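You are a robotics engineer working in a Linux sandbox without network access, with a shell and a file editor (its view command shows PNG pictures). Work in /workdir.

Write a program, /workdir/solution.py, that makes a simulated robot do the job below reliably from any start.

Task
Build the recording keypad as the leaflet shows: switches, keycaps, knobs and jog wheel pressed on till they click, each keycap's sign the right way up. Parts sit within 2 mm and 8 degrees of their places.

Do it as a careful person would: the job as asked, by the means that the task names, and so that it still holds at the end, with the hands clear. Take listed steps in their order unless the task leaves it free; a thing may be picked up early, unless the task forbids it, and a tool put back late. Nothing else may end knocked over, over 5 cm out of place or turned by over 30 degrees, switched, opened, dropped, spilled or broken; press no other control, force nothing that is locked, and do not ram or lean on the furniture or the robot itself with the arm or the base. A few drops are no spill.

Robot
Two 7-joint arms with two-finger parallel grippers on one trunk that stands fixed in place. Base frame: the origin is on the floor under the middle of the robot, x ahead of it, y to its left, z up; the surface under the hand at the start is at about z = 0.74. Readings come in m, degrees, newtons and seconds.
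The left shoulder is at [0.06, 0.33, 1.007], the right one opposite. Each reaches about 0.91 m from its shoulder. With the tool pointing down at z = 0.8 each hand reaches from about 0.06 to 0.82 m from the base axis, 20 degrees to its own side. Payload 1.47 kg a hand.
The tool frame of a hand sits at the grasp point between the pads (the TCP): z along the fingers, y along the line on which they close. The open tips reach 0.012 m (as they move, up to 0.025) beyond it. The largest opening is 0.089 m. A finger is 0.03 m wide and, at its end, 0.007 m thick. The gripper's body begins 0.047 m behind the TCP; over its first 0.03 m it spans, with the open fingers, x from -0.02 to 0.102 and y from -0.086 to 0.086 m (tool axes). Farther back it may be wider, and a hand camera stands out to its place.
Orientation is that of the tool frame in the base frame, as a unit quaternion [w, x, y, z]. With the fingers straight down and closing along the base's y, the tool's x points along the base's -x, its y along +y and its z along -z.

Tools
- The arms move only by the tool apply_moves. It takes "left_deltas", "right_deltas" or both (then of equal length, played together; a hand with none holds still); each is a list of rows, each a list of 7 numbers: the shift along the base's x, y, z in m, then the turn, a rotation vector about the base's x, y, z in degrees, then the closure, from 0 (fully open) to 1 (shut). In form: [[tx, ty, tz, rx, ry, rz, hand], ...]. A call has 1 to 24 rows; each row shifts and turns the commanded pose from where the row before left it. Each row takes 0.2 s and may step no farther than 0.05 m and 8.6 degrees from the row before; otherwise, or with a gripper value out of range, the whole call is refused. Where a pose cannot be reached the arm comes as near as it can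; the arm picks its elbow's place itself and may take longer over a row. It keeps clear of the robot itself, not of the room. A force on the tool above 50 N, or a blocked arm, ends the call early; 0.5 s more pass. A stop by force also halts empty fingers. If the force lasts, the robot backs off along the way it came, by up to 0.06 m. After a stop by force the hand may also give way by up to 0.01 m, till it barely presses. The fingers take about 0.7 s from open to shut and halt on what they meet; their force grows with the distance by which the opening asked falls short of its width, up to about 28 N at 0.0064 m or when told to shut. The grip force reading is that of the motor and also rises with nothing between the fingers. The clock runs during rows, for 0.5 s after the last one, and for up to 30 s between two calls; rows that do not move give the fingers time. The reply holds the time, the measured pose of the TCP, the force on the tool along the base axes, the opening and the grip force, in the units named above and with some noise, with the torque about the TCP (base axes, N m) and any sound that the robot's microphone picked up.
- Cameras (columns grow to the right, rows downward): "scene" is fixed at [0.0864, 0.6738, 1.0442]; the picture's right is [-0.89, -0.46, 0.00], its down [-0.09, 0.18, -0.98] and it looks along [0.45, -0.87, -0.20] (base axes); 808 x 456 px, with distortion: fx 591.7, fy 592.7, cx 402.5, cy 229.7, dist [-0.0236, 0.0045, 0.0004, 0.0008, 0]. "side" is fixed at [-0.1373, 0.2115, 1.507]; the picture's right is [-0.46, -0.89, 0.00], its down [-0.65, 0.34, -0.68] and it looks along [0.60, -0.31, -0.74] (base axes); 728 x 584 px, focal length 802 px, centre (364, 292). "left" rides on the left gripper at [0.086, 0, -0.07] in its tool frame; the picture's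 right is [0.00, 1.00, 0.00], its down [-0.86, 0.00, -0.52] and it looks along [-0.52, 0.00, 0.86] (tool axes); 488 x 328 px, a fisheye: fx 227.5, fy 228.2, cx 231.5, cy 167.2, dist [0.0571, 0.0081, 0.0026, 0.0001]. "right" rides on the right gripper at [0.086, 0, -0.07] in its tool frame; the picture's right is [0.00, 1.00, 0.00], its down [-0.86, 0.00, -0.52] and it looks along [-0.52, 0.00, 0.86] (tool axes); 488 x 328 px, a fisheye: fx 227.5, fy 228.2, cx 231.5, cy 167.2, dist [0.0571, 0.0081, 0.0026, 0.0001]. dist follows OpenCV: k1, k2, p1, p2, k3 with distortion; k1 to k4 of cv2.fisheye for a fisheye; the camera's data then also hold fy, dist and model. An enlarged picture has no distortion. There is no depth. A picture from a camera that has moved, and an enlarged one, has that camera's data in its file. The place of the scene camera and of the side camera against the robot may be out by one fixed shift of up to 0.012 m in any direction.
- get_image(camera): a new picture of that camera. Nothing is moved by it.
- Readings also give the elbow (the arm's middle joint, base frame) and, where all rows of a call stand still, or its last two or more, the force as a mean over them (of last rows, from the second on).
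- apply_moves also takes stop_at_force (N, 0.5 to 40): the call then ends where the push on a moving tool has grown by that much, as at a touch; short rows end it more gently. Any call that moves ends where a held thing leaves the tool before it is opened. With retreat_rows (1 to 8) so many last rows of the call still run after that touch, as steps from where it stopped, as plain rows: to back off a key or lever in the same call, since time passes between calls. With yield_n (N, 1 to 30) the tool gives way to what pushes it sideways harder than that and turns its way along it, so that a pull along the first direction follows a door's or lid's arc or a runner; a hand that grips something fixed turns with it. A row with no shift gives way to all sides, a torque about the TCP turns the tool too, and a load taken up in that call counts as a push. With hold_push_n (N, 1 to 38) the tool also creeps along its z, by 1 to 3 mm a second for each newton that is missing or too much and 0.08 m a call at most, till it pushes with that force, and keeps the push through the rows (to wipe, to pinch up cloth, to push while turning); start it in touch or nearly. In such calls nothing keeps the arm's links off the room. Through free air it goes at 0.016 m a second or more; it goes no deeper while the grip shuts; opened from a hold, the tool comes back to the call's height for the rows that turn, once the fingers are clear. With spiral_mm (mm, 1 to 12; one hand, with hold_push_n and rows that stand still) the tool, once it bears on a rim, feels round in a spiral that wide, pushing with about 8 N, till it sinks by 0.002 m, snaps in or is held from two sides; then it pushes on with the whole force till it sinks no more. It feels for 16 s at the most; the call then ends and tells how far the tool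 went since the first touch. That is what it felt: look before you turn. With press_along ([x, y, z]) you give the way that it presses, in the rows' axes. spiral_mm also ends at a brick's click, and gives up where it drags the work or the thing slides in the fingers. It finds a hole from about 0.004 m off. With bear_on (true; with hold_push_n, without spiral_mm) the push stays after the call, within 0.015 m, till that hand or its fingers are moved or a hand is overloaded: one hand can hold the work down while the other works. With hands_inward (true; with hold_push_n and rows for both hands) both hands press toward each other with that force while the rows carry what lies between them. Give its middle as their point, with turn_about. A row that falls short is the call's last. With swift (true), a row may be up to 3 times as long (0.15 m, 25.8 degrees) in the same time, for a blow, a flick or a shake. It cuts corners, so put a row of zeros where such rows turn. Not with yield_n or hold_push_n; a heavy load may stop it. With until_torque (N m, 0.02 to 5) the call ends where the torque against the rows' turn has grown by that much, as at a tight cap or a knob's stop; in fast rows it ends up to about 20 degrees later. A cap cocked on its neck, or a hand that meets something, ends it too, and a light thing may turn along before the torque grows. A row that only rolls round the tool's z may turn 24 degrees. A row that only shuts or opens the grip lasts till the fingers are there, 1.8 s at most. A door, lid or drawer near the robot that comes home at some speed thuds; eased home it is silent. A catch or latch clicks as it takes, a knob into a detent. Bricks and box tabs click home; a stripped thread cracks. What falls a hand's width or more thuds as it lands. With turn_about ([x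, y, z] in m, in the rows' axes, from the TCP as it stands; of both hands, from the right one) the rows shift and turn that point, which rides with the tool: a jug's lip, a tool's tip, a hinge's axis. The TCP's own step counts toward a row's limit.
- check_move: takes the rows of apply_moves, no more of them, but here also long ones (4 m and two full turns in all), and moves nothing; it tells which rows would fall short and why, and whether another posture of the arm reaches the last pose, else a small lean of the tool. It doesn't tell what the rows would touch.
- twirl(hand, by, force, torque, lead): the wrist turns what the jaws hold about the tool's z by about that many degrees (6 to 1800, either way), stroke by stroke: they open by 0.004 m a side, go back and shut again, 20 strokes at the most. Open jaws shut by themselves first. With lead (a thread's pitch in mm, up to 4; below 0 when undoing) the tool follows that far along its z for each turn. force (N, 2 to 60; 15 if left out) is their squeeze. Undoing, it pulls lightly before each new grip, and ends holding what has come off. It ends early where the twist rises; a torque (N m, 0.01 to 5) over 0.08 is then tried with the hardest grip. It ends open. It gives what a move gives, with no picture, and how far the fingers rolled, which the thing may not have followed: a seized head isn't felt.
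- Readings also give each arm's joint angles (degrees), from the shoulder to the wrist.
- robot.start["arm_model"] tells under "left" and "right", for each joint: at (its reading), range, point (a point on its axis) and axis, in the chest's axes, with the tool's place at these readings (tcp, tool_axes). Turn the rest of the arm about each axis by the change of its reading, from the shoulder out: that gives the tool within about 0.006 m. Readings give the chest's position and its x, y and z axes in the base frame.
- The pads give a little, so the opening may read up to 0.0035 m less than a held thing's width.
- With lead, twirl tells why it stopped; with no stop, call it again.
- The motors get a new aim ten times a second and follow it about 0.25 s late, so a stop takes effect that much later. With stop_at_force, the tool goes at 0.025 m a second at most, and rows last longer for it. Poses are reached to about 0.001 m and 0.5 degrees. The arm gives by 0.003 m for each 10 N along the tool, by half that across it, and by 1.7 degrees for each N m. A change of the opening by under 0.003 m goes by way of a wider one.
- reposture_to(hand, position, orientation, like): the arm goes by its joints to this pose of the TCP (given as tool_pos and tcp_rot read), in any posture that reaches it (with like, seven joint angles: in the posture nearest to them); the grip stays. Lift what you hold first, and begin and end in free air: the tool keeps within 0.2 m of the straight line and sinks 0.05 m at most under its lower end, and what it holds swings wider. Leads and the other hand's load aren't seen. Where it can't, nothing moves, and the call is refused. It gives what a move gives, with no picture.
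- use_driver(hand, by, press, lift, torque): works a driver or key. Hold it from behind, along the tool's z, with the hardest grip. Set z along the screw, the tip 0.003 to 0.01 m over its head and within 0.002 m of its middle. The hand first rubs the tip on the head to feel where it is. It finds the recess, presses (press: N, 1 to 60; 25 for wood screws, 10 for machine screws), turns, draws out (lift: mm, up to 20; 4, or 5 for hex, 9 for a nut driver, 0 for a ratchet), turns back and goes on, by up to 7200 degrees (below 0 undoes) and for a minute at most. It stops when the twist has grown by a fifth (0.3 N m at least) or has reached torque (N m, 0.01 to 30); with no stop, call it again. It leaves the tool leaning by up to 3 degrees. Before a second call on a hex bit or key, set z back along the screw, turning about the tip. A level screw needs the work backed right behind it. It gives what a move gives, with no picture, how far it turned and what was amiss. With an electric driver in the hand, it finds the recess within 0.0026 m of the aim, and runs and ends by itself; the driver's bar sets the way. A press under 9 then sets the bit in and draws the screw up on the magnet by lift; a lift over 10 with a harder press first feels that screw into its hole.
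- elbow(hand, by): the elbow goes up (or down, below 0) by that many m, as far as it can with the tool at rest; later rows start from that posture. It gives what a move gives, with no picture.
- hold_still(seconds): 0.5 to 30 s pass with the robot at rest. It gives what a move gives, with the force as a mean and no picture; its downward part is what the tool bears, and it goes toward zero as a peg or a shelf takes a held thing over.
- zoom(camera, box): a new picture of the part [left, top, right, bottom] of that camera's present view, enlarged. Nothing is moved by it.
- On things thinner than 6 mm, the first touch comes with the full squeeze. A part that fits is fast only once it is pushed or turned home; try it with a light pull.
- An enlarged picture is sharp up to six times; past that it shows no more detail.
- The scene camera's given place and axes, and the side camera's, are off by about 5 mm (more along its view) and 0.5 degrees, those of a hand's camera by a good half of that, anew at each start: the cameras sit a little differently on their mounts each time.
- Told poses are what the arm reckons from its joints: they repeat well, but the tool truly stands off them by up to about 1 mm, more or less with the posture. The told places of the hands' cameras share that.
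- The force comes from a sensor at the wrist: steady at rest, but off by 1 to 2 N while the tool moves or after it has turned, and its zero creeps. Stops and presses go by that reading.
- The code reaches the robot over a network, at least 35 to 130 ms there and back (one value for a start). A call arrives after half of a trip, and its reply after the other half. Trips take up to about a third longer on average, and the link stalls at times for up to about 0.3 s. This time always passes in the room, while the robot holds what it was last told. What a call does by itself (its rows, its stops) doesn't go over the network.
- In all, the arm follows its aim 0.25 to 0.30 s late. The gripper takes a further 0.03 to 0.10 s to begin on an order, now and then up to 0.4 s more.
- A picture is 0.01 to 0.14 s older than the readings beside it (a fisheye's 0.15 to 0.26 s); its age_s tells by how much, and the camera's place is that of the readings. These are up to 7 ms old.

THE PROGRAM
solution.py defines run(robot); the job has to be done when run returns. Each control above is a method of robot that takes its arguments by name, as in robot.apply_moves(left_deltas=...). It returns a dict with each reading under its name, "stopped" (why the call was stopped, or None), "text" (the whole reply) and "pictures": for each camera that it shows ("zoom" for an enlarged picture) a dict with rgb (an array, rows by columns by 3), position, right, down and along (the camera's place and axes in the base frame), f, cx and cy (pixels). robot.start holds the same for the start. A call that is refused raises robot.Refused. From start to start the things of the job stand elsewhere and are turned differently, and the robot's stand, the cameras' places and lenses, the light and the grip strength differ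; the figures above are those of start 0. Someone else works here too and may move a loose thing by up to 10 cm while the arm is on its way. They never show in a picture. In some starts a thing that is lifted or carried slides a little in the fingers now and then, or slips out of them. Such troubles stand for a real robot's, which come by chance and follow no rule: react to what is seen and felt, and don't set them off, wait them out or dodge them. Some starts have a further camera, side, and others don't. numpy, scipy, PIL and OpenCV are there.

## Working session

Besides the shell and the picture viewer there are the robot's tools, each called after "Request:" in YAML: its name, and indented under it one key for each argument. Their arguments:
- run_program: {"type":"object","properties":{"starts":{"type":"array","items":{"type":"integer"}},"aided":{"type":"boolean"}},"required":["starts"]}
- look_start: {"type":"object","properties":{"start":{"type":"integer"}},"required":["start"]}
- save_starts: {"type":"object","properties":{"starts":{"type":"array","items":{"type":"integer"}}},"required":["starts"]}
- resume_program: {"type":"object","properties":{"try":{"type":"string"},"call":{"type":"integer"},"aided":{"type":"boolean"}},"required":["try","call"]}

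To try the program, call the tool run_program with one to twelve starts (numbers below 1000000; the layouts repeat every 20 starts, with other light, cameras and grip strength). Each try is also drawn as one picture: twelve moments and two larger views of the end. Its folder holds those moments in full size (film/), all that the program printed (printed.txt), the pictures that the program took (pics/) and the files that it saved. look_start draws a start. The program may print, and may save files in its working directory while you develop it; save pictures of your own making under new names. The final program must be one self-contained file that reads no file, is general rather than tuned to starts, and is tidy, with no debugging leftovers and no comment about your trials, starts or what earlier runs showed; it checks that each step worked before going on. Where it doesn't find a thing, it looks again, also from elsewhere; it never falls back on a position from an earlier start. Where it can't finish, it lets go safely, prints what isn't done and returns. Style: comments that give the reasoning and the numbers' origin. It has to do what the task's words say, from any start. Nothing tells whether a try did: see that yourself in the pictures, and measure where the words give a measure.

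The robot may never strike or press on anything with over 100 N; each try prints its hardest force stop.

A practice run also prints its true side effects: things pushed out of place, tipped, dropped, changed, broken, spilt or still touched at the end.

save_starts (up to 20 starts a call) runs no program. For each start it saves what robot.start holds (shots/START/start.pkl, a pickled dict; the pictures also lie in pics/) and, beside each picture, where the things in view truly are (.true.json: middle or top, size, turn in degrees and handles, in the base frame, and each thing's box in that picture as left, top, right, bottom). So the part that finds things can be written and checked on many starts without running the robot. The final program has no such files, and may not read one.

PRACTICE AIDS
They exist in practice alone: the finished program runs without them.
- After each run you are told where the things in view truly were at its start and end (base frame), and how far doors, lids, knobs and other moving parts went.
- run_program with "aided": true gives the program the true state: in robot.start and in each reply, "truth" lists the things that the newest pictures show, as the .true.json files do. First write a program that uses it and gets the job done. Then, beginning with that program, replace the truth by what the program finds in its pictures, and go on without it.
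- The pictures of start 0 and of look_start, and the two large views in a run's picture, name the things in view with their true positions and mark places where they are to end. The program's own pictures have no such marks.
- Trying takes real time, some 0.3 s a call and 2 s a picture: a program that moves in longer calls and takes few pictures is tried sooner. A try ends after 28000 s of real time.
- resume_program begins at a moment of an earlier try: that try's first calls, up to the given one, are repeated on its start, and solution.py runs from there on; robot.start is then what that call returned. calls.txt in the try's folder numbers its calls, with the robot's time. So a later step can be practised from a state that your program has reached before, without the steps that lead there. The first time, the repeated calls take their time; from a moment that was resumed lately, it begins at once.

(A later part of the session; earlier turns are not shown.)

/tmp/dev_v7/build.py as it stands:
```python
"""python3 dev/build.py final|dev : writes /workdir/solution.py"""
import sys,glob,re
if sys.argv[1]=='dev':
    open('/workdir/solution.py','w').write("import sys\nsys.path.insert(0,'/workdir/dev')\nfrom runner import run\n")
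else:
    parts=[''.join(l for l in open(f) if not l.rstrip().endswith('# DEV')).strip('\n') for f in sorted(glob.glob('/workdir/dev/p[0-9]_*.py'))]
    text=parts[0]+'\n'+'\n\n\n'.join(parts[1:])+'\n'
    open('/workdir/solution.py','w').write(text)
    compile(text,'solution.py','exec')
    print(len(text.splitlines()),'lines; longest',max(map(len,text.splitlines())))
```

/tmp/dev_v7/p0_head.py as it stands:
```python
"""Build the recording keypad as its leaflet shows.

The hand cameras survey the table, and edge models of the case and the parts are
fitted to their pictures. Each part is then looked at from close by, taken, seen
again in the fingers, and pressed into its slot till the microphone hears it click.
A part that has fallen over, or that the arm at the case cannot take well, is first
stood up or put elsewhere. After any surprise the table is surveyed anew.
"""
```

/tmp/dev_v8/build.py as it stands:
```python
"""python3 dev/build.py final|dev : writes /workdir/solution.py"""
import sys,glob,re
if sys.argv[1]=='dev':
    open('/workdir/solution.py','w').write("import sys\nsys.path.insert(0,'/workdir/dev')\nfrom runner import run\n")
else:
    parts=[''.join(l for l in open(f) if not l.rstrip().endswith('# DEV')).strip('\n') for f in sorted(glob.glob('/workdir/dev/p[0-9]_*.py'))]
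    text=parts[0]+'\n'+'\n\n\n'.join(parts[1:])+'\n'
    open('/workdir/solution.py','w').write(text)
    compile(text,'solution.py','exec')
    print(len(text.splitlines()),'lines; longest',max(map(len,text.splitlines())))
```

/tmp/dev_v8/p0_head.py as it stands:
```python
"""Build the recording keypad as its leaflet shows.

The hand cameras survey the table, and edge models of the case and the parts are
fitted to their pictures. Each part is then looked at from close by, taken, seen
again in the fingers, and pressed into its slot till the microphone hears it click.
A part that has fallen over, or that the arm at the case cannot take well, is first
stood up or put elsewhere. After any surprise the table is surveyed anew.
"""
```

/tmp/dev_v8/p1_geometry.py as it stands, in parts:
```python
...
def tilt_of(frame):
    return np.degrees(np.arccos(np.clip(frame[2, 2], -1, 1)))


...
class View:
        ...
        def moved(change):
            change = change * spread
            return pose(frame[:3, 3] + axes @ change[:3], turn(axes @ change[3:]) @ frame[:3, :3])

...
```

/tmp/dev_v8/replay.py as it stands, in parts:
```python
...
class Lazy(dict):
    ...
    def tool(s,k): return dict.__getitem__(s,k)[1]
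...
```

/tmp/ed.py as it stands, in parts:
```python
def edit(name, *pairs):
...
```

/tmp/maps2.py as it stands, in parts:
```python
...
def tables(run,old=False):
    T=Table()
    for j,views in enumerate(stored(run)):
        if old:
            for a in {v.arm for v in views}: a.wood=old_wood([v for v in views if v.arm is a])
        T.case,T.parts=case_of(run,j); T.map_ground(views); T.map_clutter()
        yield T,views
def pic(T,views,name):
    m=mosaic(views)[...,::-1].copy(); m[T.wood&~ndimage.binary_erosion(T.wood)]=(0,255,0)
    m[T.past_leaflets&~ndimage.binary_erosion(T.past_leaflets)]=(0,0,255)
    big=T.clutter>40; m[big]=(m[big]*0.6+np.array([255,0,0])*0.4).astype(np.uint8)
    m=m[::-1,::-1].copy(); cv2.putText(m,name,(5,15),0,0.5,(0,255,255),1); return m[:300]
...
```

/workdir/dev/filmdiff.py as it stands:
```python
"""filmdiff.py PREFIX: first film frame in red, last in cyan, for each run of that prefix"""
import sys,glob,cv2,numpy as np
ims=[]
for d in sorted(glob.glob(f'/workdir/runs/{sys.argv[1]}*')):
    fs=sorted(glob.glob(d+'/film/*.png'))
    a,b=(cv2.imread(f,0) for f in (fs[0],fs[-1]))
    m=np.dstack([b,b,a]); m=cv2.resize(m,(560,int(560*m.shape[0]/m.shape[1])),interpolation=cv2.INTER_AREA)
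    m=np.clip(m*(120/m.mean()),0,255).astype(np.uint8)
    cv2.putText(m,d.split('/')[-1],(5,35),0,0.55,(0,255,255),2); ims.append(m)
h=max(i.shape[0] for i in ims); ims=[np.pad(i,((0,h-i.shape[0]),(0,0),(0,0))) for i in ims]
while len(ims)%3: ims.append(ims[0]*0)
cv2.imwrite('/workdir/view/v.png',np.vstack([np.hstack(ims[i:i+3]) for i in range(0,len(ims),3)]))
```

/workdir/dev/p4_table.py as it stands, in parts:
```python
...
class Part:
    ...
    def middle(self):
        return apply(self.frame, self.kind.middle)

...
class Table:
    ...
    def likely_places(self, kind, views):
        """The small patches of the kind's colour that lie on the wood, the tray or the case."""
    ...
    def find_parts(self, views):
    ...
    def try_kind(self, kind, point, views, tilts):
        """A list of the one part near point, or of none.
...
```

View /workdir/view/v.png

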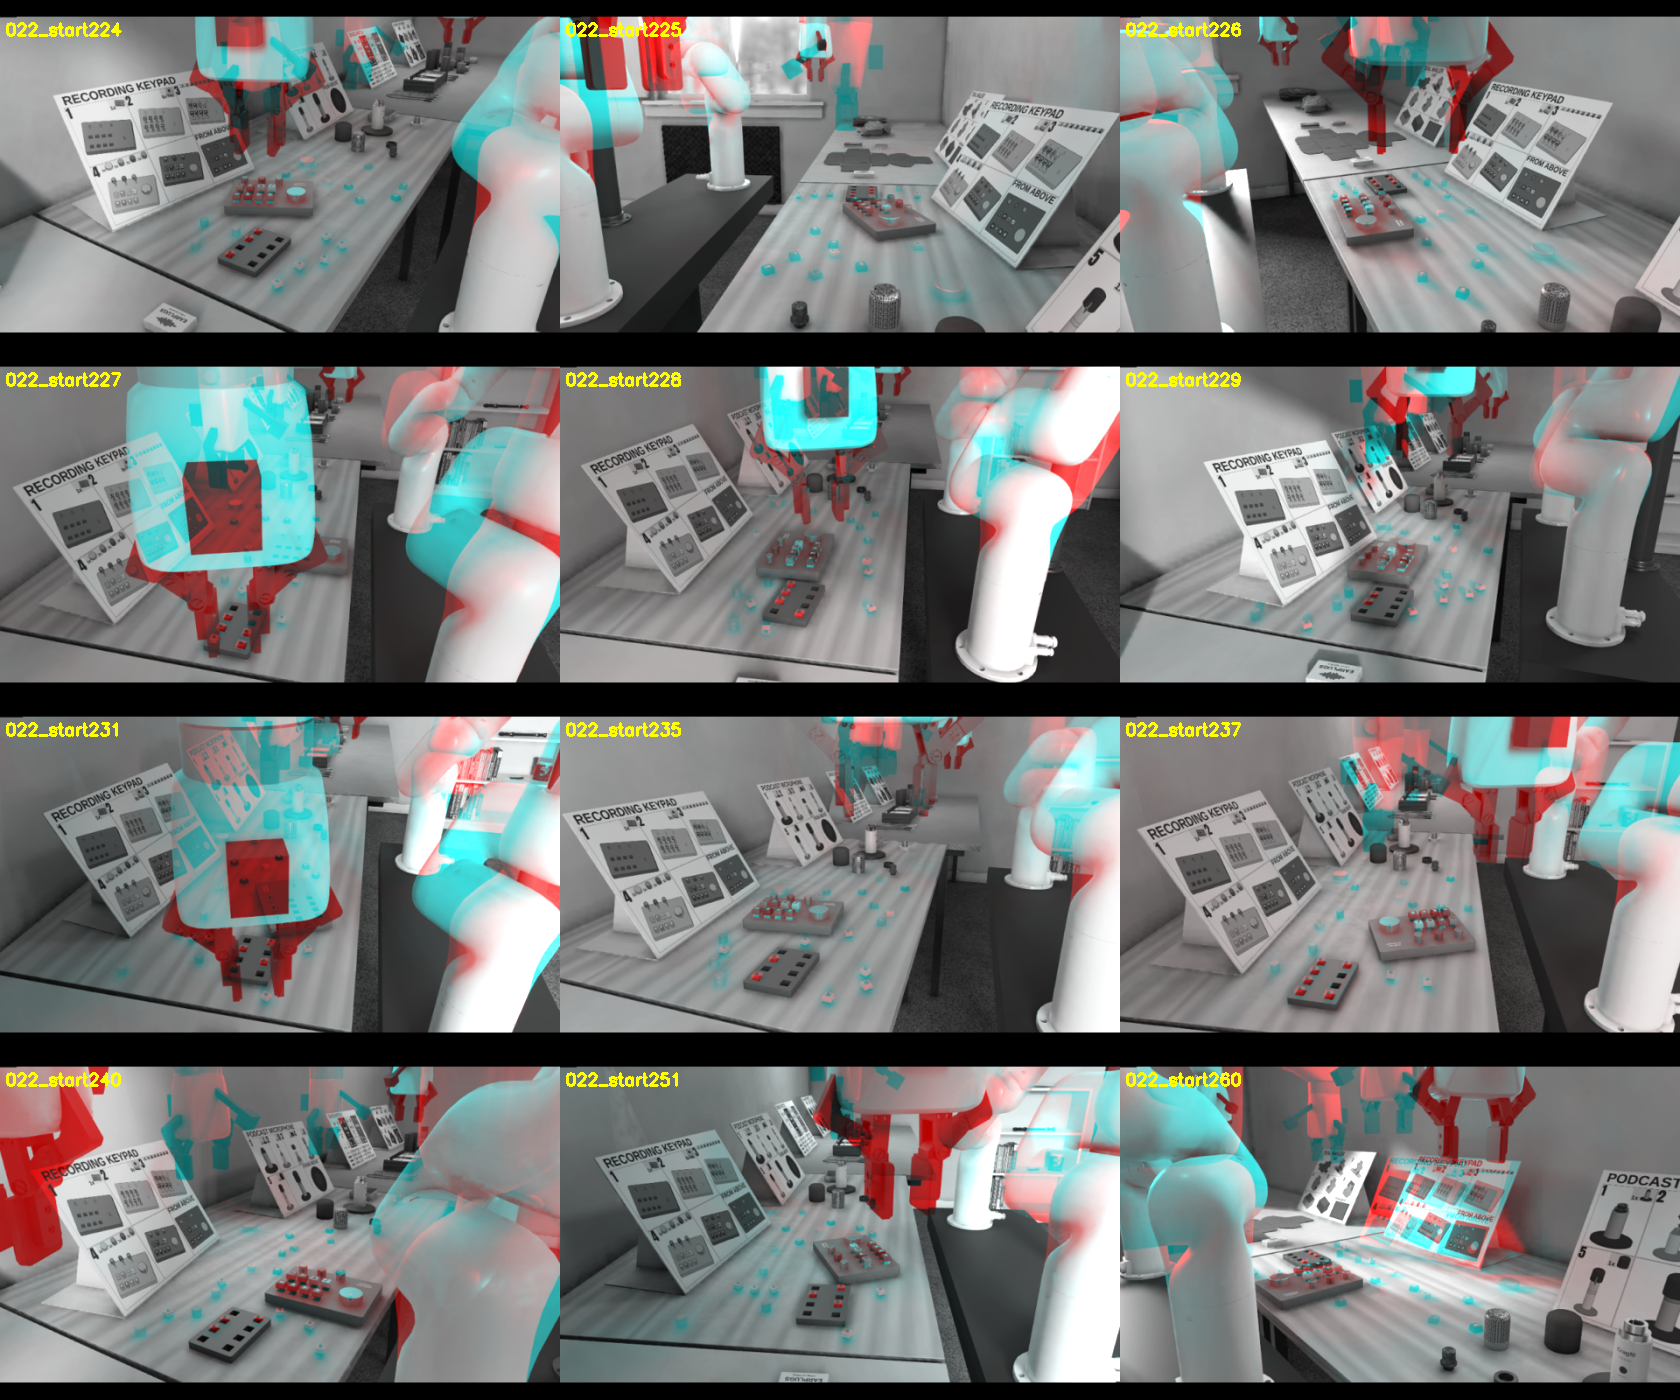

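```bash
cd /workdir; python3 dev/filmdiff.py 020; cp view/v.png view/v1.png; python3 dev/filmdiff.py 017
```

```text
(no output)
```

View /workdir/view/v1.png

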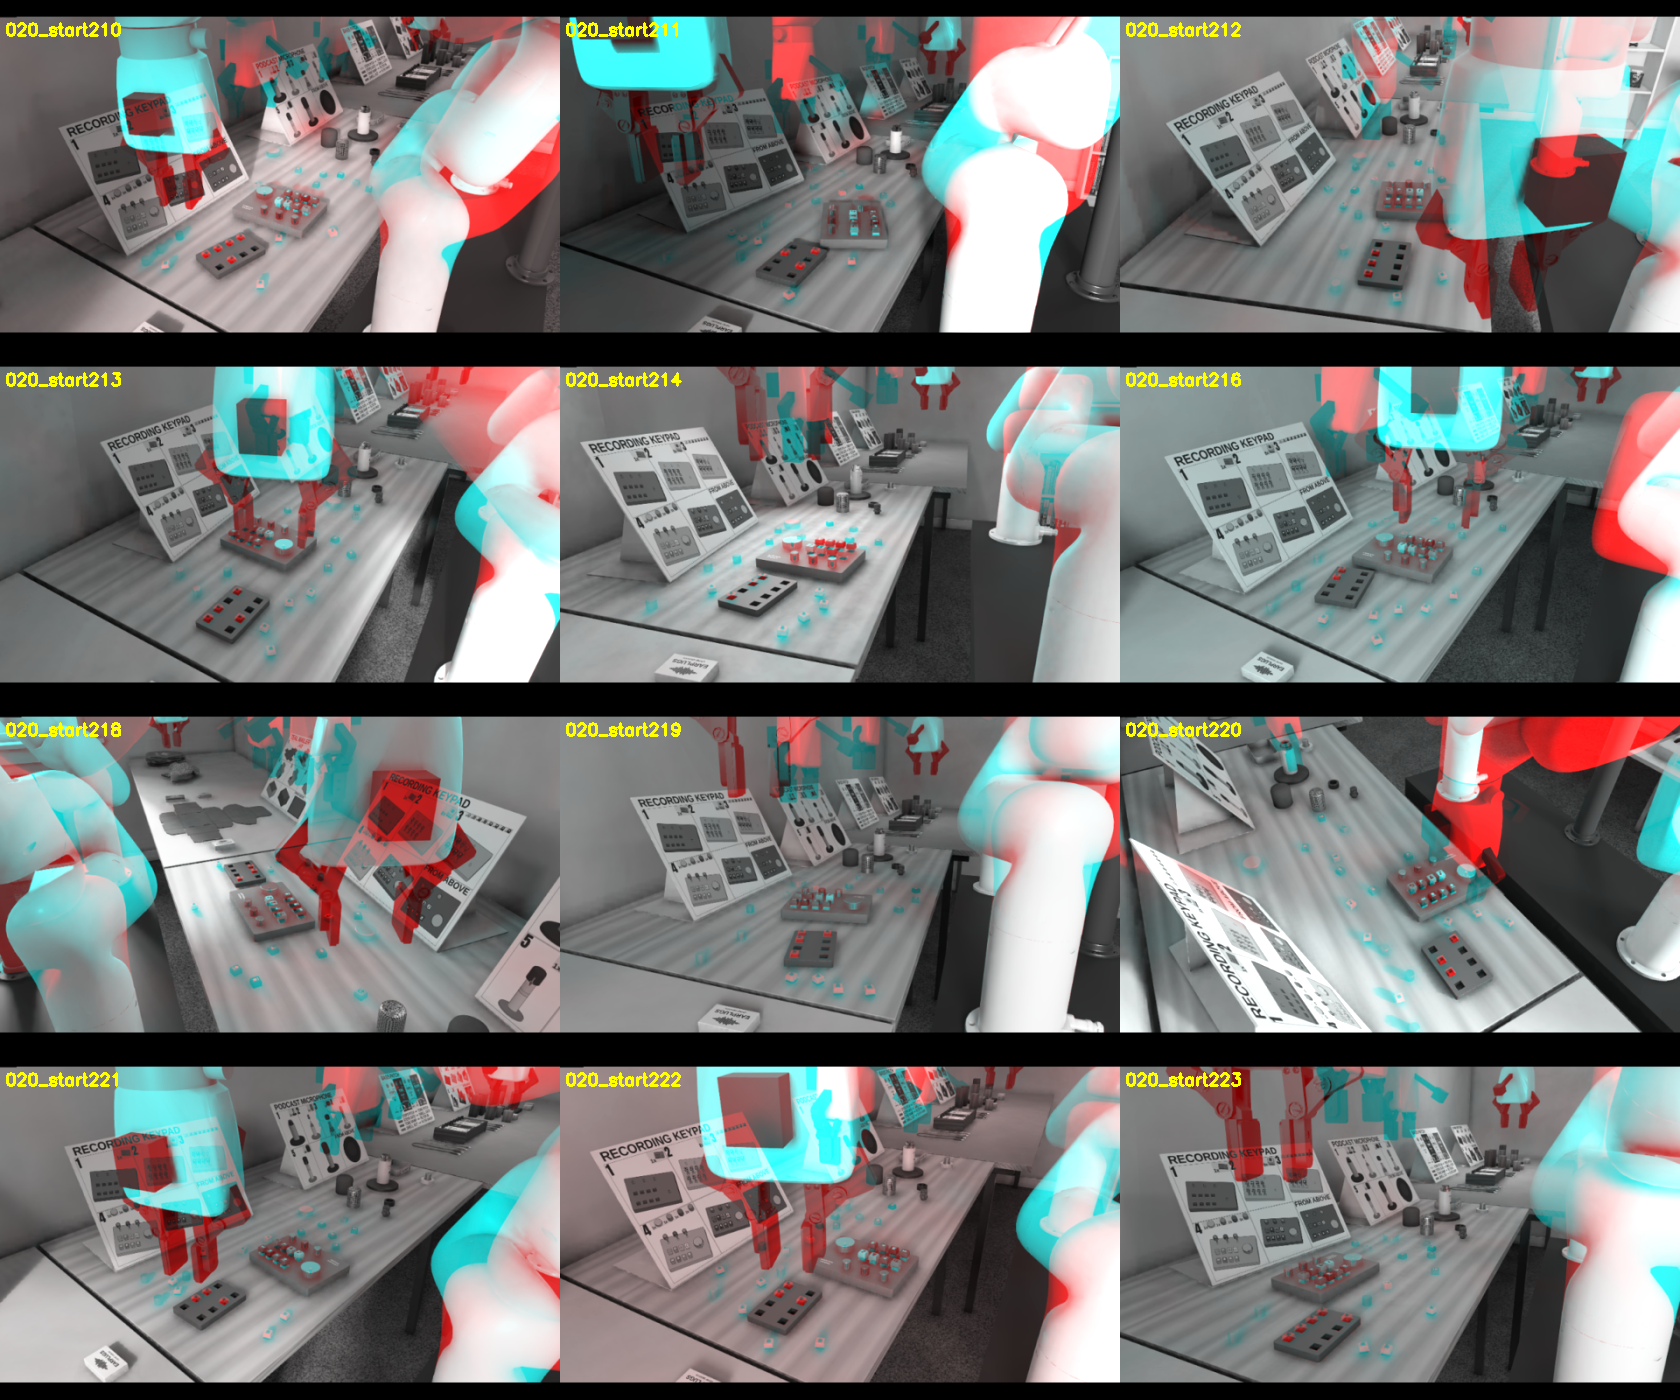

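View /workdir/view/v.png

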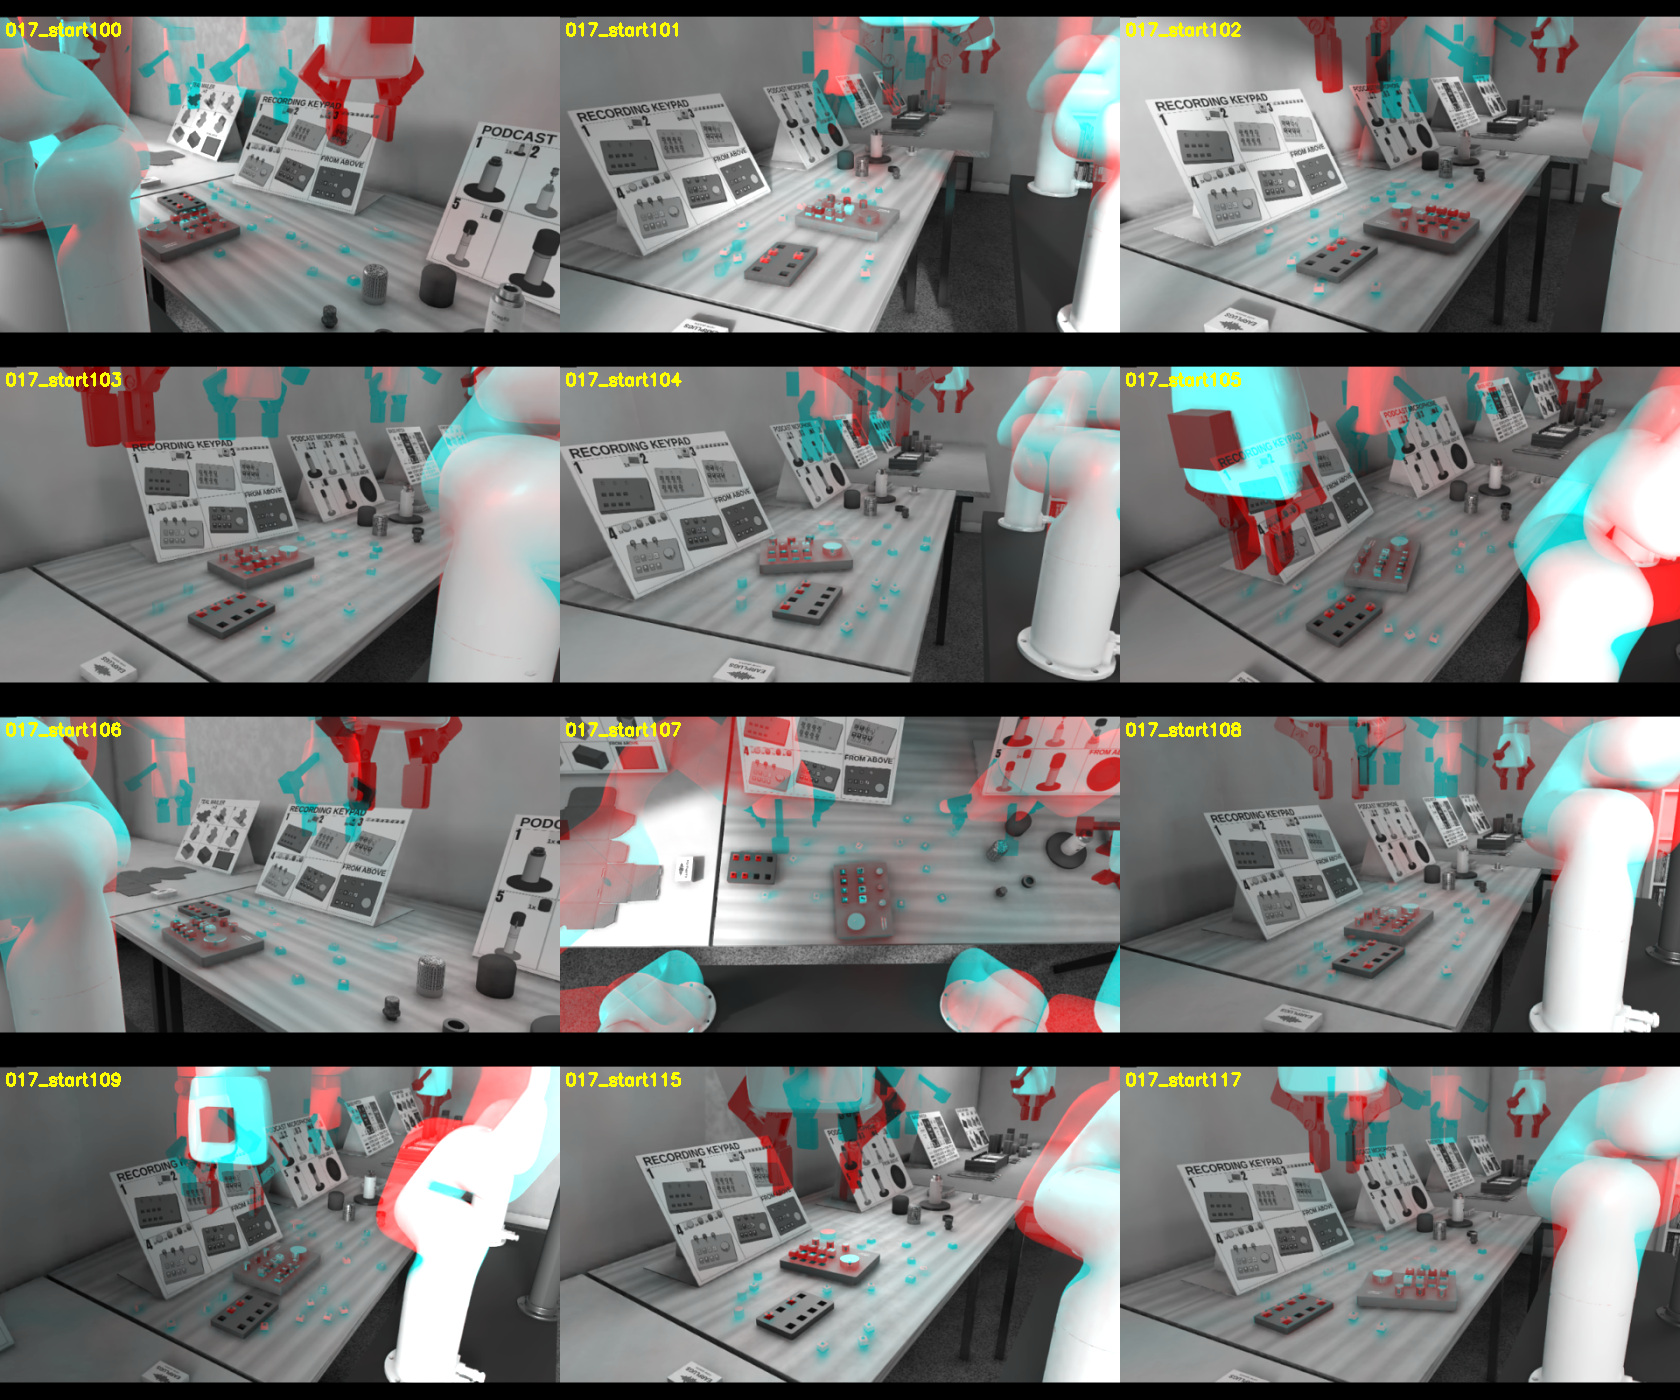

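Request:
save_starts:
  starts: [400,401,402,403,404,405,406,407,408,409,410,411,412,413,414,415,416,417,418,419]

```text
shots/400: start.pkl, pics/000_scene.true.json, pics/000_right.true.json, pics/000_left.true.json, pics/000_side.true.json
shots/401: start.pkl, pics/000_scene.true.json, pics/000_right.true.json, pics/000_left.true.json, pics/000_side.true.json
shots/402: start.pkl, pics/000_scene.true.json, pics/000_right.true.json, pics/000_left.true.json, pics/000_side.true.json
shots/403: start.pkl, pics/000_scene.true.json, pics/000_right.true.json, pics/000_left.true.json, pics/000_side.true.json
shots/404: start.pkl, pics/000_scene.true.json, pics/000_right.true.json, pics/000_left.true.json, pics/000_side.true.json
shots/405: start.pkl, pics/000_scene.true.json, pics/000_right.true.json, pics/000_left.true.json, pics/000_side.true.json
shots/406: start.pkl, pics/000_scene.true.json, pics/000_right.true.json, pics/000_left.true.json, pics/000_side.true.json
shots/407: start.pkl, pics/000_scene.true.json, pics/000_right.true.json, pics/000_left.true.json, pics/000_side.true.json
shots/408: start.pkl, pics/000_scene.true.json, pics/000_right.true.json, pics/000_left.true.json, pics/000_side.true.json
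shots/409: start.pkl, pics/000_scene.true.json, pics/000_right.true.json, pics/000_left.true.json, pics/000_side.true.json
shots/410: start.pkl, pics/000_scene.true.json, pics/000_right.true.json, pics/000_left.true.json, pics/000_side.true.json
shots/411: start.pkl, pics/000_scene.true.json, pics/000_right.true.json, pics/000_left.true.json, pics/000_side.true.json
shots/412: start.pkl, pics/000_scene.true.json, pics/000_right.true.json, pics/000_left.true.json, pics/000_side.true.json
shots/413: start.pkl, pics/000_scene.true.json, pics/000_right.true.json, pics/000_left.true.json, pics/000_side.true.json
shots/414: start.pkl, pics/000_scene.true.json, pics/000_right.true.json, pics/000_left.true.json, pics/000_side.true.json
shots/415: start.pkl, pics/000_scene.true.json, pics/000_right.true.json, pics/000_left.true.json, pics/000_side.true.json
shots/416: start.pkl, pics/000_scene.true.json, pics/000_right.true.json, pics/000_left.true.json, pics/000_side.true.json
shots/417: start.pkl, pics/000_scene.true.json, pics/000_right.true.json, pics/000_left.true.json, pics/000_side.true.json
shots/418: start.pkl, pics/000_scene.true.json, pics/000_right.true.json, pics/000_left.true.json, pics/000_side.true.json
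shots/419: start.pkl, pics/000_scene.true.json, pics/000_right.true.json, pics/000_left.true.json, pics/000_side.true.json
```

Request:
save_starts:
  starts: [420,421,422,423,424,425,426,427,428,429,430,431,432,433,434,435,436,437,438,439]

```text
shots/420: start.pkl, pics/000_scene.true.json, pics/000_right.true.json, pics/000_left.true.json, pics/000_side.true.json
shots/421: start.pkl, pics/000_scene.true.json, pics/000_right.true.json, pics/000_left.true.json, pics/000_side.true.json
shots/422: start.pkl, pics/000_scene.true.json, pics/000_right.true.json, pics/000_left.true.json, pics/000_side.true.json
shots/423: start.pkl, pics/000_scene.true.json, pics/000_right.true.json, pics/000_left.true.json, pics/000_side.true.json
shots/424: start.pkl, pics/000_scene.true.json, pics/000_right.true.json, pics/000_left.true.json, pics/000_side.true.json
shots/425: start.pkl, pics/000_scene.true.json, pics/000_right.true.json, pics/000_left.true.json, pics/000_side.true.json
shots/426: start.pkl, pics/000_scene.true.json, pics/000_right.true.json, pics/000_left.true.json, pics/000_side.true.json
shots/427: start.pkl, pics/000_scene.true.json, pics/000_right.true.json, pics/000_left.true.json, pics/000_side.true.json
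shots/428: start.pkl, pics/000_scene.true.json, pics/000_right.true.json, pics/000_left.true.json, pics/000_side.true.json
shots/429: start.pkl, pics/000_scene.true.json, pics/000_right.true.json, pics/000_left.true.json, pics/000_side.true.json
shots/430: start.pkl, pics/000_scene.true.json, pics/000_right.true.json, pics/000_left.true.json, pics/000_side.true.json
shots/431: start.pkl, pics/000_scene.true.json, pics/000_right.true.json, pics/000_left.true.json, pics/000_side.true.json
shots/432: start.pkl, pics/000_scene.true.json, pics/000_right.true.json, pics/000_left.true.json, pics/000_side.true.json
shots/433: start.pkl, pics/000_scene.true.json, pics/000_right.true.json, pics/000_left.true.json, pics/000_side.true.json
shots/434: start.pkl, pics/000_scene.true.json, pics/000_right.true.json, pics/000_left.true.json, pics/000_side.true.json
shots/435: start.pkl, pics/000_scene.true.json, pics/000_right.true.json, pics/000_left.true.json, pics/000_side.true.json
shots/436: start.pkl, pics/000_scene.true.json, pics/000_right.true.json, pics/000_left.true.json, pics/000_side.true.json
shots/437: start.pkl, pics/000_scene.true.json, pics/000_right.true.json, pics/000_left.true.json, pics/000_side.true.json
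shots/438: start.pkl, pics/000_scene.true.json, pics/000_right.true.json, pics/000_left.true.json, pics/000_side.true.json
shots/439: start.pkl, pics/000_scene.true.json, pics/000_right.true.json, pics/000_left.true.json, pics/000_side.true.json
```

Request:
save_starts:
  starts: [440,441,442,443,444,445,446,447,448,449,450,451,452,453,454,455,456,457,458,459]

```text
shots/440: start.pkl, pics/000_scene.true.json, pics/000_right.true.json, pics/000_left.true.json, pics/000_side.true.json
shots/441: start.pkl, pics/000_scene.true.json, pics/000_right.true.json, pics/000_left.true.json, pics/000_side.true.json
shots/442: start.pkl, pics/000_scene.true.json, pics/000_right.true.json, pics/000_left.true.json, pics/000_side.true.json
shots/443: start.pkl, pics/000_scene.true.json, pics/000_right.true.json, pics/000_left.true.json, pics/000_side.true.json
shots/444: start.pkl, pics/000_scene.true.json, pics/000_right.true.json, pics/000_left.true.json, pics/000_side.true.json
shots/445: start.pkl, pics/000_scene.true.json, pics/000_right.true.json, pics/000_left.true.json, pics/000_side.true.json
shots/446: start.pkl, pics/000_scene.true.json, pics/000_right.true.json, pics/000_left.true.json, pics/000_side.true.json
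shots/447: start.pkl, pics/000_scene.true.json, pics/000_right.true.json, pics/000_left.true.json, pics/000_side.true.json
shots/448: start.pkl, pics/000_scene.true.json, pics/000_right.true.json, pics/000_left.true.json, pics/000_side.true.json
shots/449: start.pkl, pics/000_scene.true.json, pics/000_right.true.json, pics/000_left.true.json, pics/000_side.true.json
shots/450: start.pkl, pics/000_scene.true.json, pics/000_right.true.json, pics/000_left.true.json, pics/000_side.true.json
shots/451: start.pkl, pics/000_scene.true.json, pics/000_right.true.json, pics/000_left.true.json, pics/000_side.true.json
shots/452: start.pkl, pics/000_scene.true.json, pics/000_right.true.json, pics/000_left.true.json, pics/000_side.true.json
shots/453: start.pkl, pics/000_scene.true.json, pics/000_right.true.json, pics/000_left.true.json, pics/000_side.true.json
shots/454: start.pkl, pics/000_scene.true.json, pics/000_right.true.json, pics/000_left.true.json, pics/000_side.true.json
shots/455: start.pkl, pics/000_scene.true.json, pics/000_right.true.json, pics/000_left.true.json, pics/000_side.true.json
shots/456: start.pkl, pics/000_scene.true.json, pics/000_right.true.json, pics/000_left.true.json, pics/000_side.true.json
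shots/457: start.pkl, pics/000_scene.true.json, pics/000_right.true.json, pics/000_left.true.json, pics/000_side.true.json
shots/458: start.pkl, pics/000_scene.true.json, pics/000_right.true.json, pics/000_left.true.json, pics/000_side.true.json
shots/459: start.pkl, pics/000_scene.true.json, pics/000_right.true.json, pics/000_left.true.json, pics/000_side.true.json
```

```bash
cd /workdir; cat > /tmp/light.py <<'EOF'
import cv2,numpy as np
ims=[]
for s in range(400,460):
    l,r=(cv2.imread(f'/workdir/shots/{s}/pics/000_{c}.png')[:200,100:390] for c in ('left','right'))
    m=cv2.resize(np.hstack([l,r]),(330,114),interpolation=cv2.INTER_AREA); cv2.putText(m,str(s),(2,14),0,0.5,(0,0,255),2); ims.append(np.pad(m,((1,1),(3,3),(0,0))))
cv2.imwrite('/workdir/view/v.png',np.vstack([np.hstack(ims[i:i+5]) for i in range(0,60,5)]))
EOF
python3 /tmp/light.py; cat /tmp/r2.txt
```

```text
022_start260 True 0.0 20 t37 ['gold knob:0.54@517,65', 'black keycap:0.40@466,-394'] LOST ['gold knob:0.60@787,136']
022_start251 True 0.0 20 t15 []  
022_start240 True 0.0 20 t18 []  
022_start237 True 0.0 20 t47 ['switch:0.47@531,362', 'switch:0.45@376,297', 'switch:0.45@441,285', 'switch:0.38@579,359']  
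022_start235 True 0.0 20 t56 ['orange keycap:0.48@467,-228', 'switch:0.46@645,285']  
022_start231 True 0.0 20 t35 ['switch:0.47@517,122']  
022_start229 True 0.0 20 t59 ['switch:0.45@513,472', 'switch:0.38@439,375']  
022_start228 True 0.0 20 t63 ['switch:0.48@270,248', 'switch:0.45@398,292', 'switch:0.44@442,230', 'switch:0.44@438,200', 'switch:0.44@498,273', 'switch:0.43@445,336/T97', 'switch:0.43@444,259']  
022_start227 True 0.0 20 t59 ['switch:0.41@441,185']  
022_start226 True 0.0 20 t55 ['switch:0.45@408,218']  
022_start225 True 0.0 20 t23 []  
022_start224 True 0.0 20 t25 []  
017_start117 True 0.0 20 t58 ['switch:0.48@577,328', 'switch:0.47@441,286', 'switch:0.44@579,358', 'switch:0.39@530,362']  
017_start115 True 0.0 20 t25 []  
017_start109 True 0.0 20 t53 ['switch:0.45@512,471', 'switch:0.40@438,375']  
017_start108 True 0.0 20 t59 ['switch:0.52@445,337/T98', 'black keycap:0.47@307,-225', 'blue keycap:0.44@372,-168']  
017_start107 True 0.0 20 t58 ['switch:0.46@440,93', 'yellow keycap:0.43@487,-195', 'switch:0.39@442,185']  
017_start106 True 0.0 20 t22 []  
017_start105 True 0.0 20 t46 ['switch:0.45@437,216']  
017_start104 True 0.0 20 t23 []  
017_start103 True 0.0 20 t67 ['switch:0.42@487,215', 'switch:0.42@438,215']  
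017_start102 True 0.0 20 t52 ['switch:0.47@595,226', 'switch:0.46@701,231']  
017_start101 True 0.0 20 t67 ['switch:0.47@407,299', 'switch:0.44@417,240']  
017_start100 True 0.0 20 t64 ['switch:0.47@436,146', 'gold knob:0.47@517,66', 'switch:0.47@436,176', 'switch:0.47@303,84', 'switch:0.46@534,24', 'black keycap:0.45@465,-395/T180']  
```

View /workdir/view/v.png

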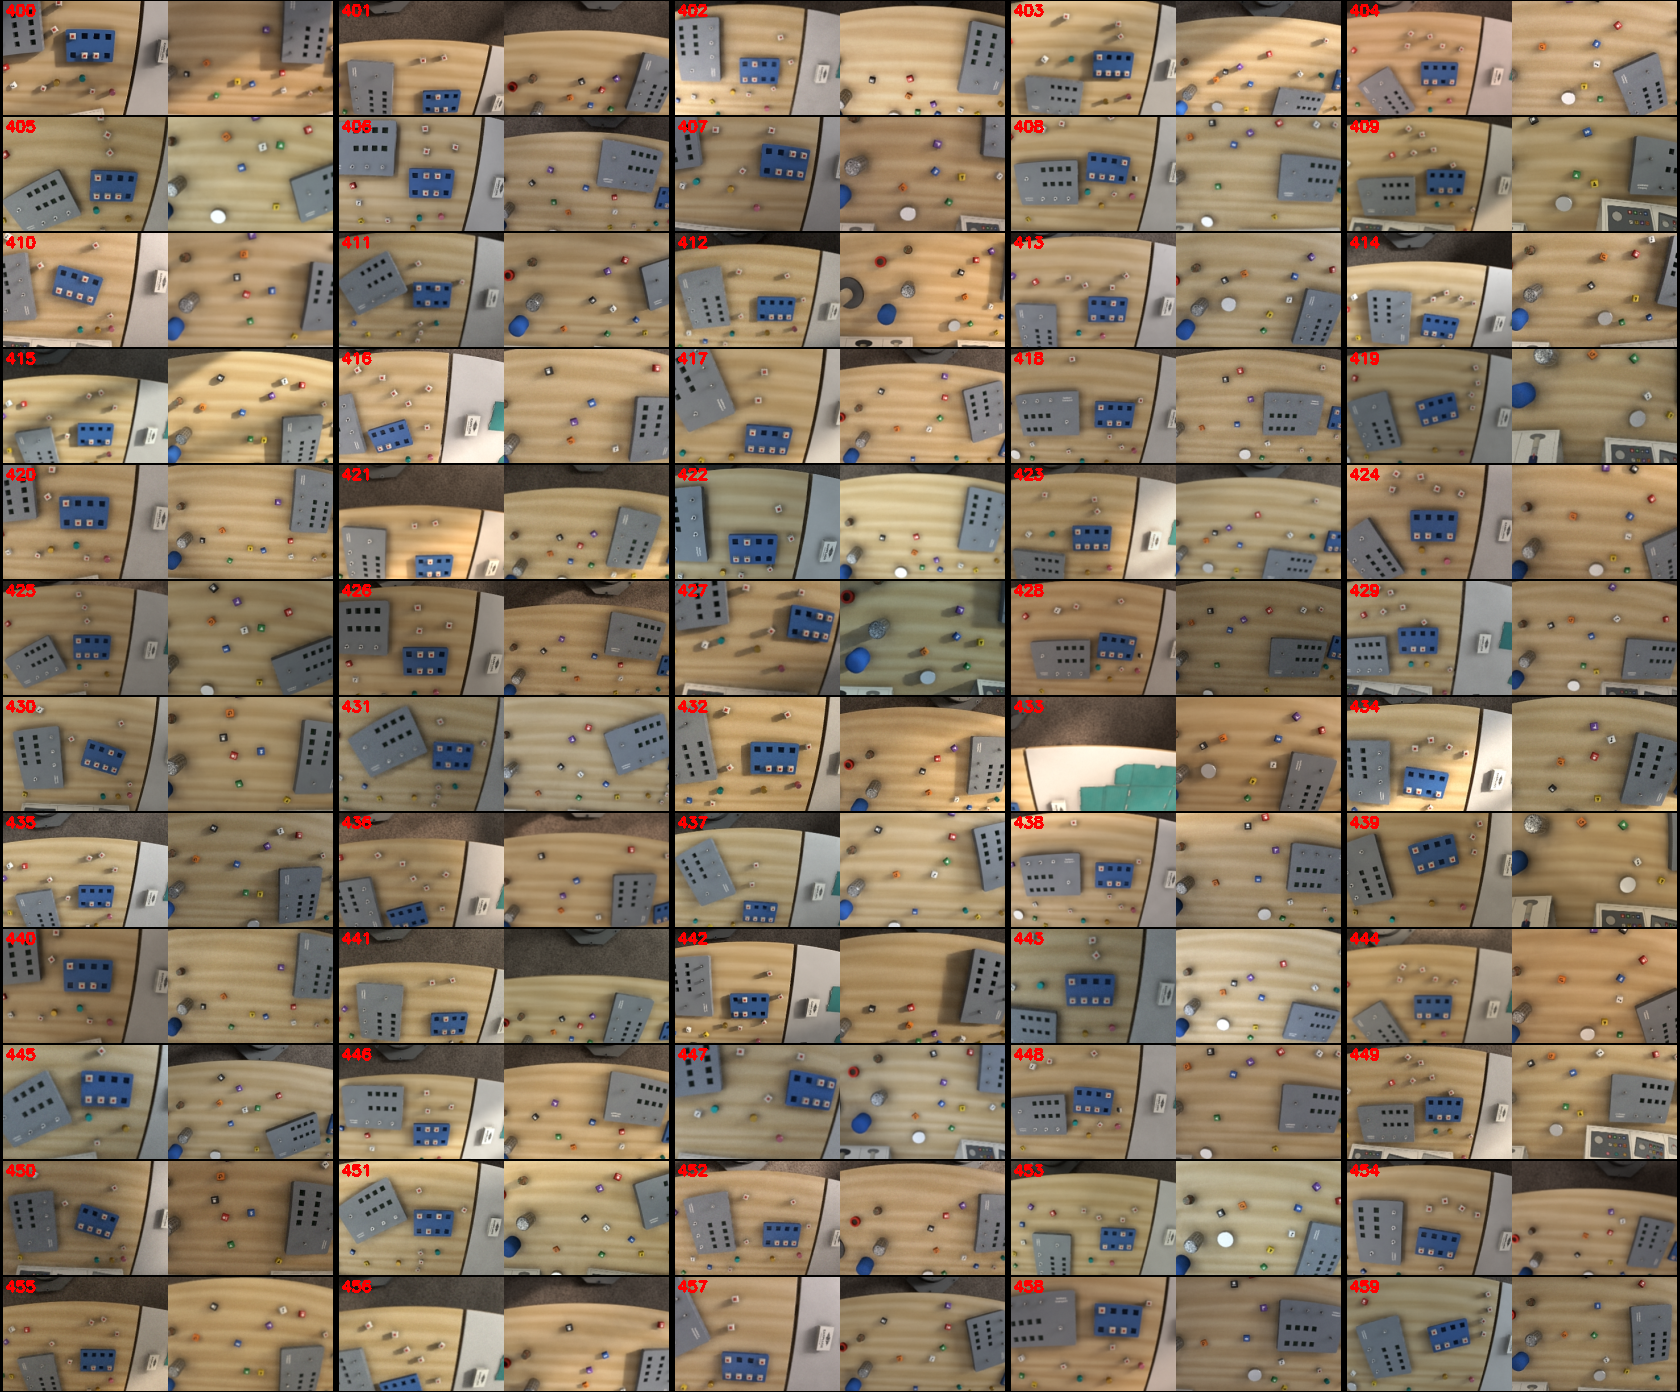

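```bash
cd /workdir; cat > /tmp/e5.py <<'EOF'
import sys; sys.path.insert(0,'/tmp')
from ed import edit
edit('p0_head.py',
('''A part that has fallen over, or that the arm at the case cannot take well, is first
stood up or put elsewhere. After any surprise the table is surveyed anew.
''','''A part that has fallen over, that lies between the keys, or that the arm at the case
cannot take well, is first stood up or moved. After each of the leaflet's steps the
whole keypad is checked, and after any surprise the table is surveyed anew.
'''))
EOF
python3 /tmp/e5.py; cat > /tmp/t237.py <<'EOF'
import sys; sys.path.insert(0,'/tmp')
from maps2 import *
for j,(T,views) in enumerate(tables('022_start237')):
    if j==0: continue
    for s in T.slots: s.filled = s.kind.name!='jog wheel'
    T.parts=[]; T.find_parts(views); print(j,[(p.kind.name,round(p.score,2),p.middle.round(),round(tilt_of(p.frame))) for p in T.parts])
EOF
timeout 300 python3 /tmp/t237.py; grep " survey " runs/022_start237/notes.txt | cut -c1-200 | tail -2; python3 dev/build.py final; awk 'length>120' solution.py; wc -l solution.py; python3 dev/build.py dev; cat solution.py
```

```text
1 [('jog wheel', 0.4, array([ 411., -631.,  762.]), 87)]
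2 [('jog wheel', 0.6, array([ 663., -198.,  748.]), 0)]
124 t206 survey [403.24 131.1  762.  ] 20.7 red ke:0.85@364,-21 green :0.84@434,-31 purple:0.83@298,-26 blue k:0.78@603,-123 black :0.76@344,-221 orange:0.72@474,-178 yellow:0.68@627,110 teal k:0.65@5
477 t715 survey [403.37 130.87 762.  ] 20.8 jog wh:0.60@663,-198
1753 lines; longest 120
1753 solution.py
import sys
sys.path.insert(0,'/workdir/dev')
from runner import run
```

```bash
cd /workdir; grep -o "jog wh:[^ ]*" runs/022_start237/notes.txt; grep -n "TROUBLE\|jog\|survey" runs/022_start237/notes.txt | cut -c1-170; cat > /tmp/t237.py <<'EOF'
import sys; sys.path.insert(0,'/tmp')
from maps2 import *
ims=[]
for j,(T,views) in enumerate(tables('022_start237')):
    for s in T.slots: s.filled = s.kind.name!='jog wheel'
    K=KINDS['jog wheel']
    print(j,[v.tool[:3,3].round() for v in views[::6]],[p.round() for p in T.likely_places(K,views)])
    for p in T.likely_places(K,views):
        print('   ',[(round(q.score,2),q.middle.round(),round(tilt_of(q.frame))) for t in (K.tilts[:1],K.tilts[1:]) for q in T.try_kind(K,p,views,t)])
    ims.append(pic(T,views,str(j)))
cv2.imwrite('/workdir/view/v.png',np.hstack(ims))
EOF
timeout 300 python3 /tmp/t237.py
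```

```text
jog wh:0.60@663,-198
jog wh:0.58@716,-94/T88
jog wh:0.60@663,-198
3:43 t69 survey [403.4  130.79 762.  ] 20.7 red ke:0.83@364,-21 purple:0.83@298,-26 green :0.78@434,-31 blue k:0.78@603,-123 black :0.76@344,-221 orange:0.71@473,-178 tea
32:100 t183 TROUBLE the fingers did not close on the switch
33:124 t206 survey [403.24 131.1  762.  ] 20.7 red ke:0.85@364,-21 green :0.84@434,-31 purple:0.83@298,-26 blue k:0.78@603,-123 black :0.76@344,-221 orange:0.72@474,-178 
205:451 t678 inspect jog wheel 0.21 (([704.9, -88.5, 759.2]), 177, 85) propped
207:453 t692 inspect jog wheel 0.55 (([723.4, -94.8, 762. ]), -96, 88) 
210:454 t693 TROUBLE the arm fell short
211:477 t715 survey [403.37 130.87 762.  ] 20.8 jog wh:0.60@663,-198
212:481 t742 inspect jog wheel 0.81 (([ 663.4, -198.3,  748.1]), 0, 0) 
220:497 t763 home jog wheel 0.83 [-0.   0.   0.1] -0.0
233:501 t773 home jog wheel 0.52 [-0.2  0.1  0.3] 0.0
0 [array([ 501., -466., 1050.]), array([ 500.,  466., 1051.])] [array([ 665., -198.,  752.]), array([455., 200., 770.]), array([492., 110., 770.]), array([322., 148., 770.]), array([ 502., -312.,  752.]), array([352.,  62., 770.]), array([380.,  52., 770.]), array([428.,  70., 770.]), array([ 788., -138.,  752.]), array([410., 158., 770.]), array([448., 120., 770.]), array([470., -58., 752.]), array([428., 112., 770.]), array([ 412., -605.,  752.]), array([402., 102., 770.])]
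    [(0.6, array([ 663., -198.,  748.]), 0), (np.float64(0.22), array([ 657., -192.,  762.]), 88)]
    [(np.float32(0.14), array([456., 203., 770.]), 0), (np.float64(0.2), array([458., 205., 784.]), 89)]
    [(0.19, array([495., 109., 770.]), 0), (np.float64(0.36), array([503., 112., 784.]), 98)]
    [(0.14, array([319., 154., 770.]), 0)]
    [(np.float32(0.12), array([ 503., -313.,  748.]), 0), (np.float64(0.33), array([ 506., -306.,  762.]), 91)]
    [(np.float64(0.16), array([352.,  69., 793.]), 90)]
    []
    []
    []
    [(np.float64(0.16), array([408., 154., 784.]), 87)]
    []
    [(np.float64(0.4), array([478., -51., 762.]), 90)]
    [(np.float64(0.14), array([421., 107., 784.]), 89)]
    [(np.float64(0.18), array([ 406., -615.,  762.]), 84)]
    [(np.float64(0.15), array([402.,  96., 784.]), 88)]
1 [array([ 441., -526., 1050.]), array([ 441.,  527., 1049.])] [array([ 665., -198.,  752.]), array([ 410., -632.,  752.]), array([455., 200., 770.]), array([320., 148., 770.]), array([485., 110., 770.]), array([350.,  60., 770.]), array([ 512., -305.,  752.]), array([378.,  55., 770.]), array([385., 188., 770.]), array([425.,  70., 770.]), array([ 708., -112.,  752.]), array([400.,  55., 770.]), array([ 678., -655.,  752.]), array([688., -80., 752.]), array([470., -58., 752.]), array([468., -75., 752.]), array([400., 105., 770.]), array([425., 115., 770.]), array([ 708., -288.,  752.]), array([690., -50., 752.]), array([585., 280., 752.])]
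    [(0.37, array([ 661., -198.,  748.]), 0), (np.float64(0.25), array([ 659., -197.,  762.]), 88)]
    [(np.float32(0.23), array([ 412., -639.,  748.]), 0), (0.4, array([ 411., -631.,  762.]), 87)]
    [(np.float32(0.14), array([457., 197., 770.]), 0), (np.float64(0.18), array([458., 198., 784.]), 91)]
    [(0.16, array([314., 143., 770.]), 0), (np.float64(0.16), array([317., 140., 784.]), 91)]
    [(0.14, array([491., 112., 770.]), 0), (np.float64(0.16), array([481., 108., 784.]), 89)]
    [(0.25, array([347.,  57., 793.]), 89)]
    [(0.34, array([ 510., -303.,  762.]), 89)]
    [(np.float64(0.12), array([369.,  51., 762.]), 88)]
    [(0.16, array([385., 178., 770.]), 0)]
    []
    [(np.float64(0.25), array([ 715., -105.,  762.]), 89)]
    []
    []
    [(0.25, array([698., -87., 762.]), 94)]
    [(np.float64(0.26), array([475., -53., 762.]), 91)]
    [(np.float64(0.26), array([467., -79., 762.]), 92)]
    [(np.float32(0.15), array([392., 109., 770.]), 0), (0.38, array([390., 105., 784.]), 86)]
    [(np.float64(0.22), array([416., 113., 784.]), 89)]
    [(np.float64(0.18), array([ 706., -299.,  748.]), 0), (np.float64(0.12), array([ 713., -294.,  762.]), 92)]
    []
    []
2 [array([ 561., -416., 1050.]), array([ 561.,  416., 1050.])] [array([ 665., -198.,  752.]), array([458., 200., 770.]), array([492., 110., 770.]), array([ 498., -315.,  752.]), array([462.,  95., 770.]), array([415., 128., 770.]), array([398., 142., 770.]), array([485., 162., 770.]), array([308., 125., 770.]), array([348.,  48., 770.]), array([340., 165., 770.]), array([382., 172., 770.]), array([338.,  78., 770.])]
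    [(0.6, array([ 663., -198.,  748.]), 0), (0.24, array([ 664., -197.,  748.]), 180)]
    [(0.2, array([463., 206., 770.]), 0), (np.float64(0.24), array([463., 206., 784.]), 88)]
    [(0.18, array([496., 111., 770.]), 0), (np.float64(0.13), array([501., 103., 784.]), 93)]
    [(np.float64(0.22), array([ 495., -309.,  762.]), 90)]
    [(0.17, array([454.,  99., 770.]), 0), (np.float64(0.12), array([462.,  88., 784.]), 89)]
    [(np.float64(0.18), array([403., 138., 784.]), 91)]
    [(np.float64(0.19), array([403., 138., 784.]), 91)]
    []
    [(np.float64(0.14), array([296., 130., 748.]), 0), (np.float64(0.16), array([299., 138., 762.]), 90)]
    []
    []
    [(np.float64(0.13), array([390., 176., 770.]), 0)]
    []
```

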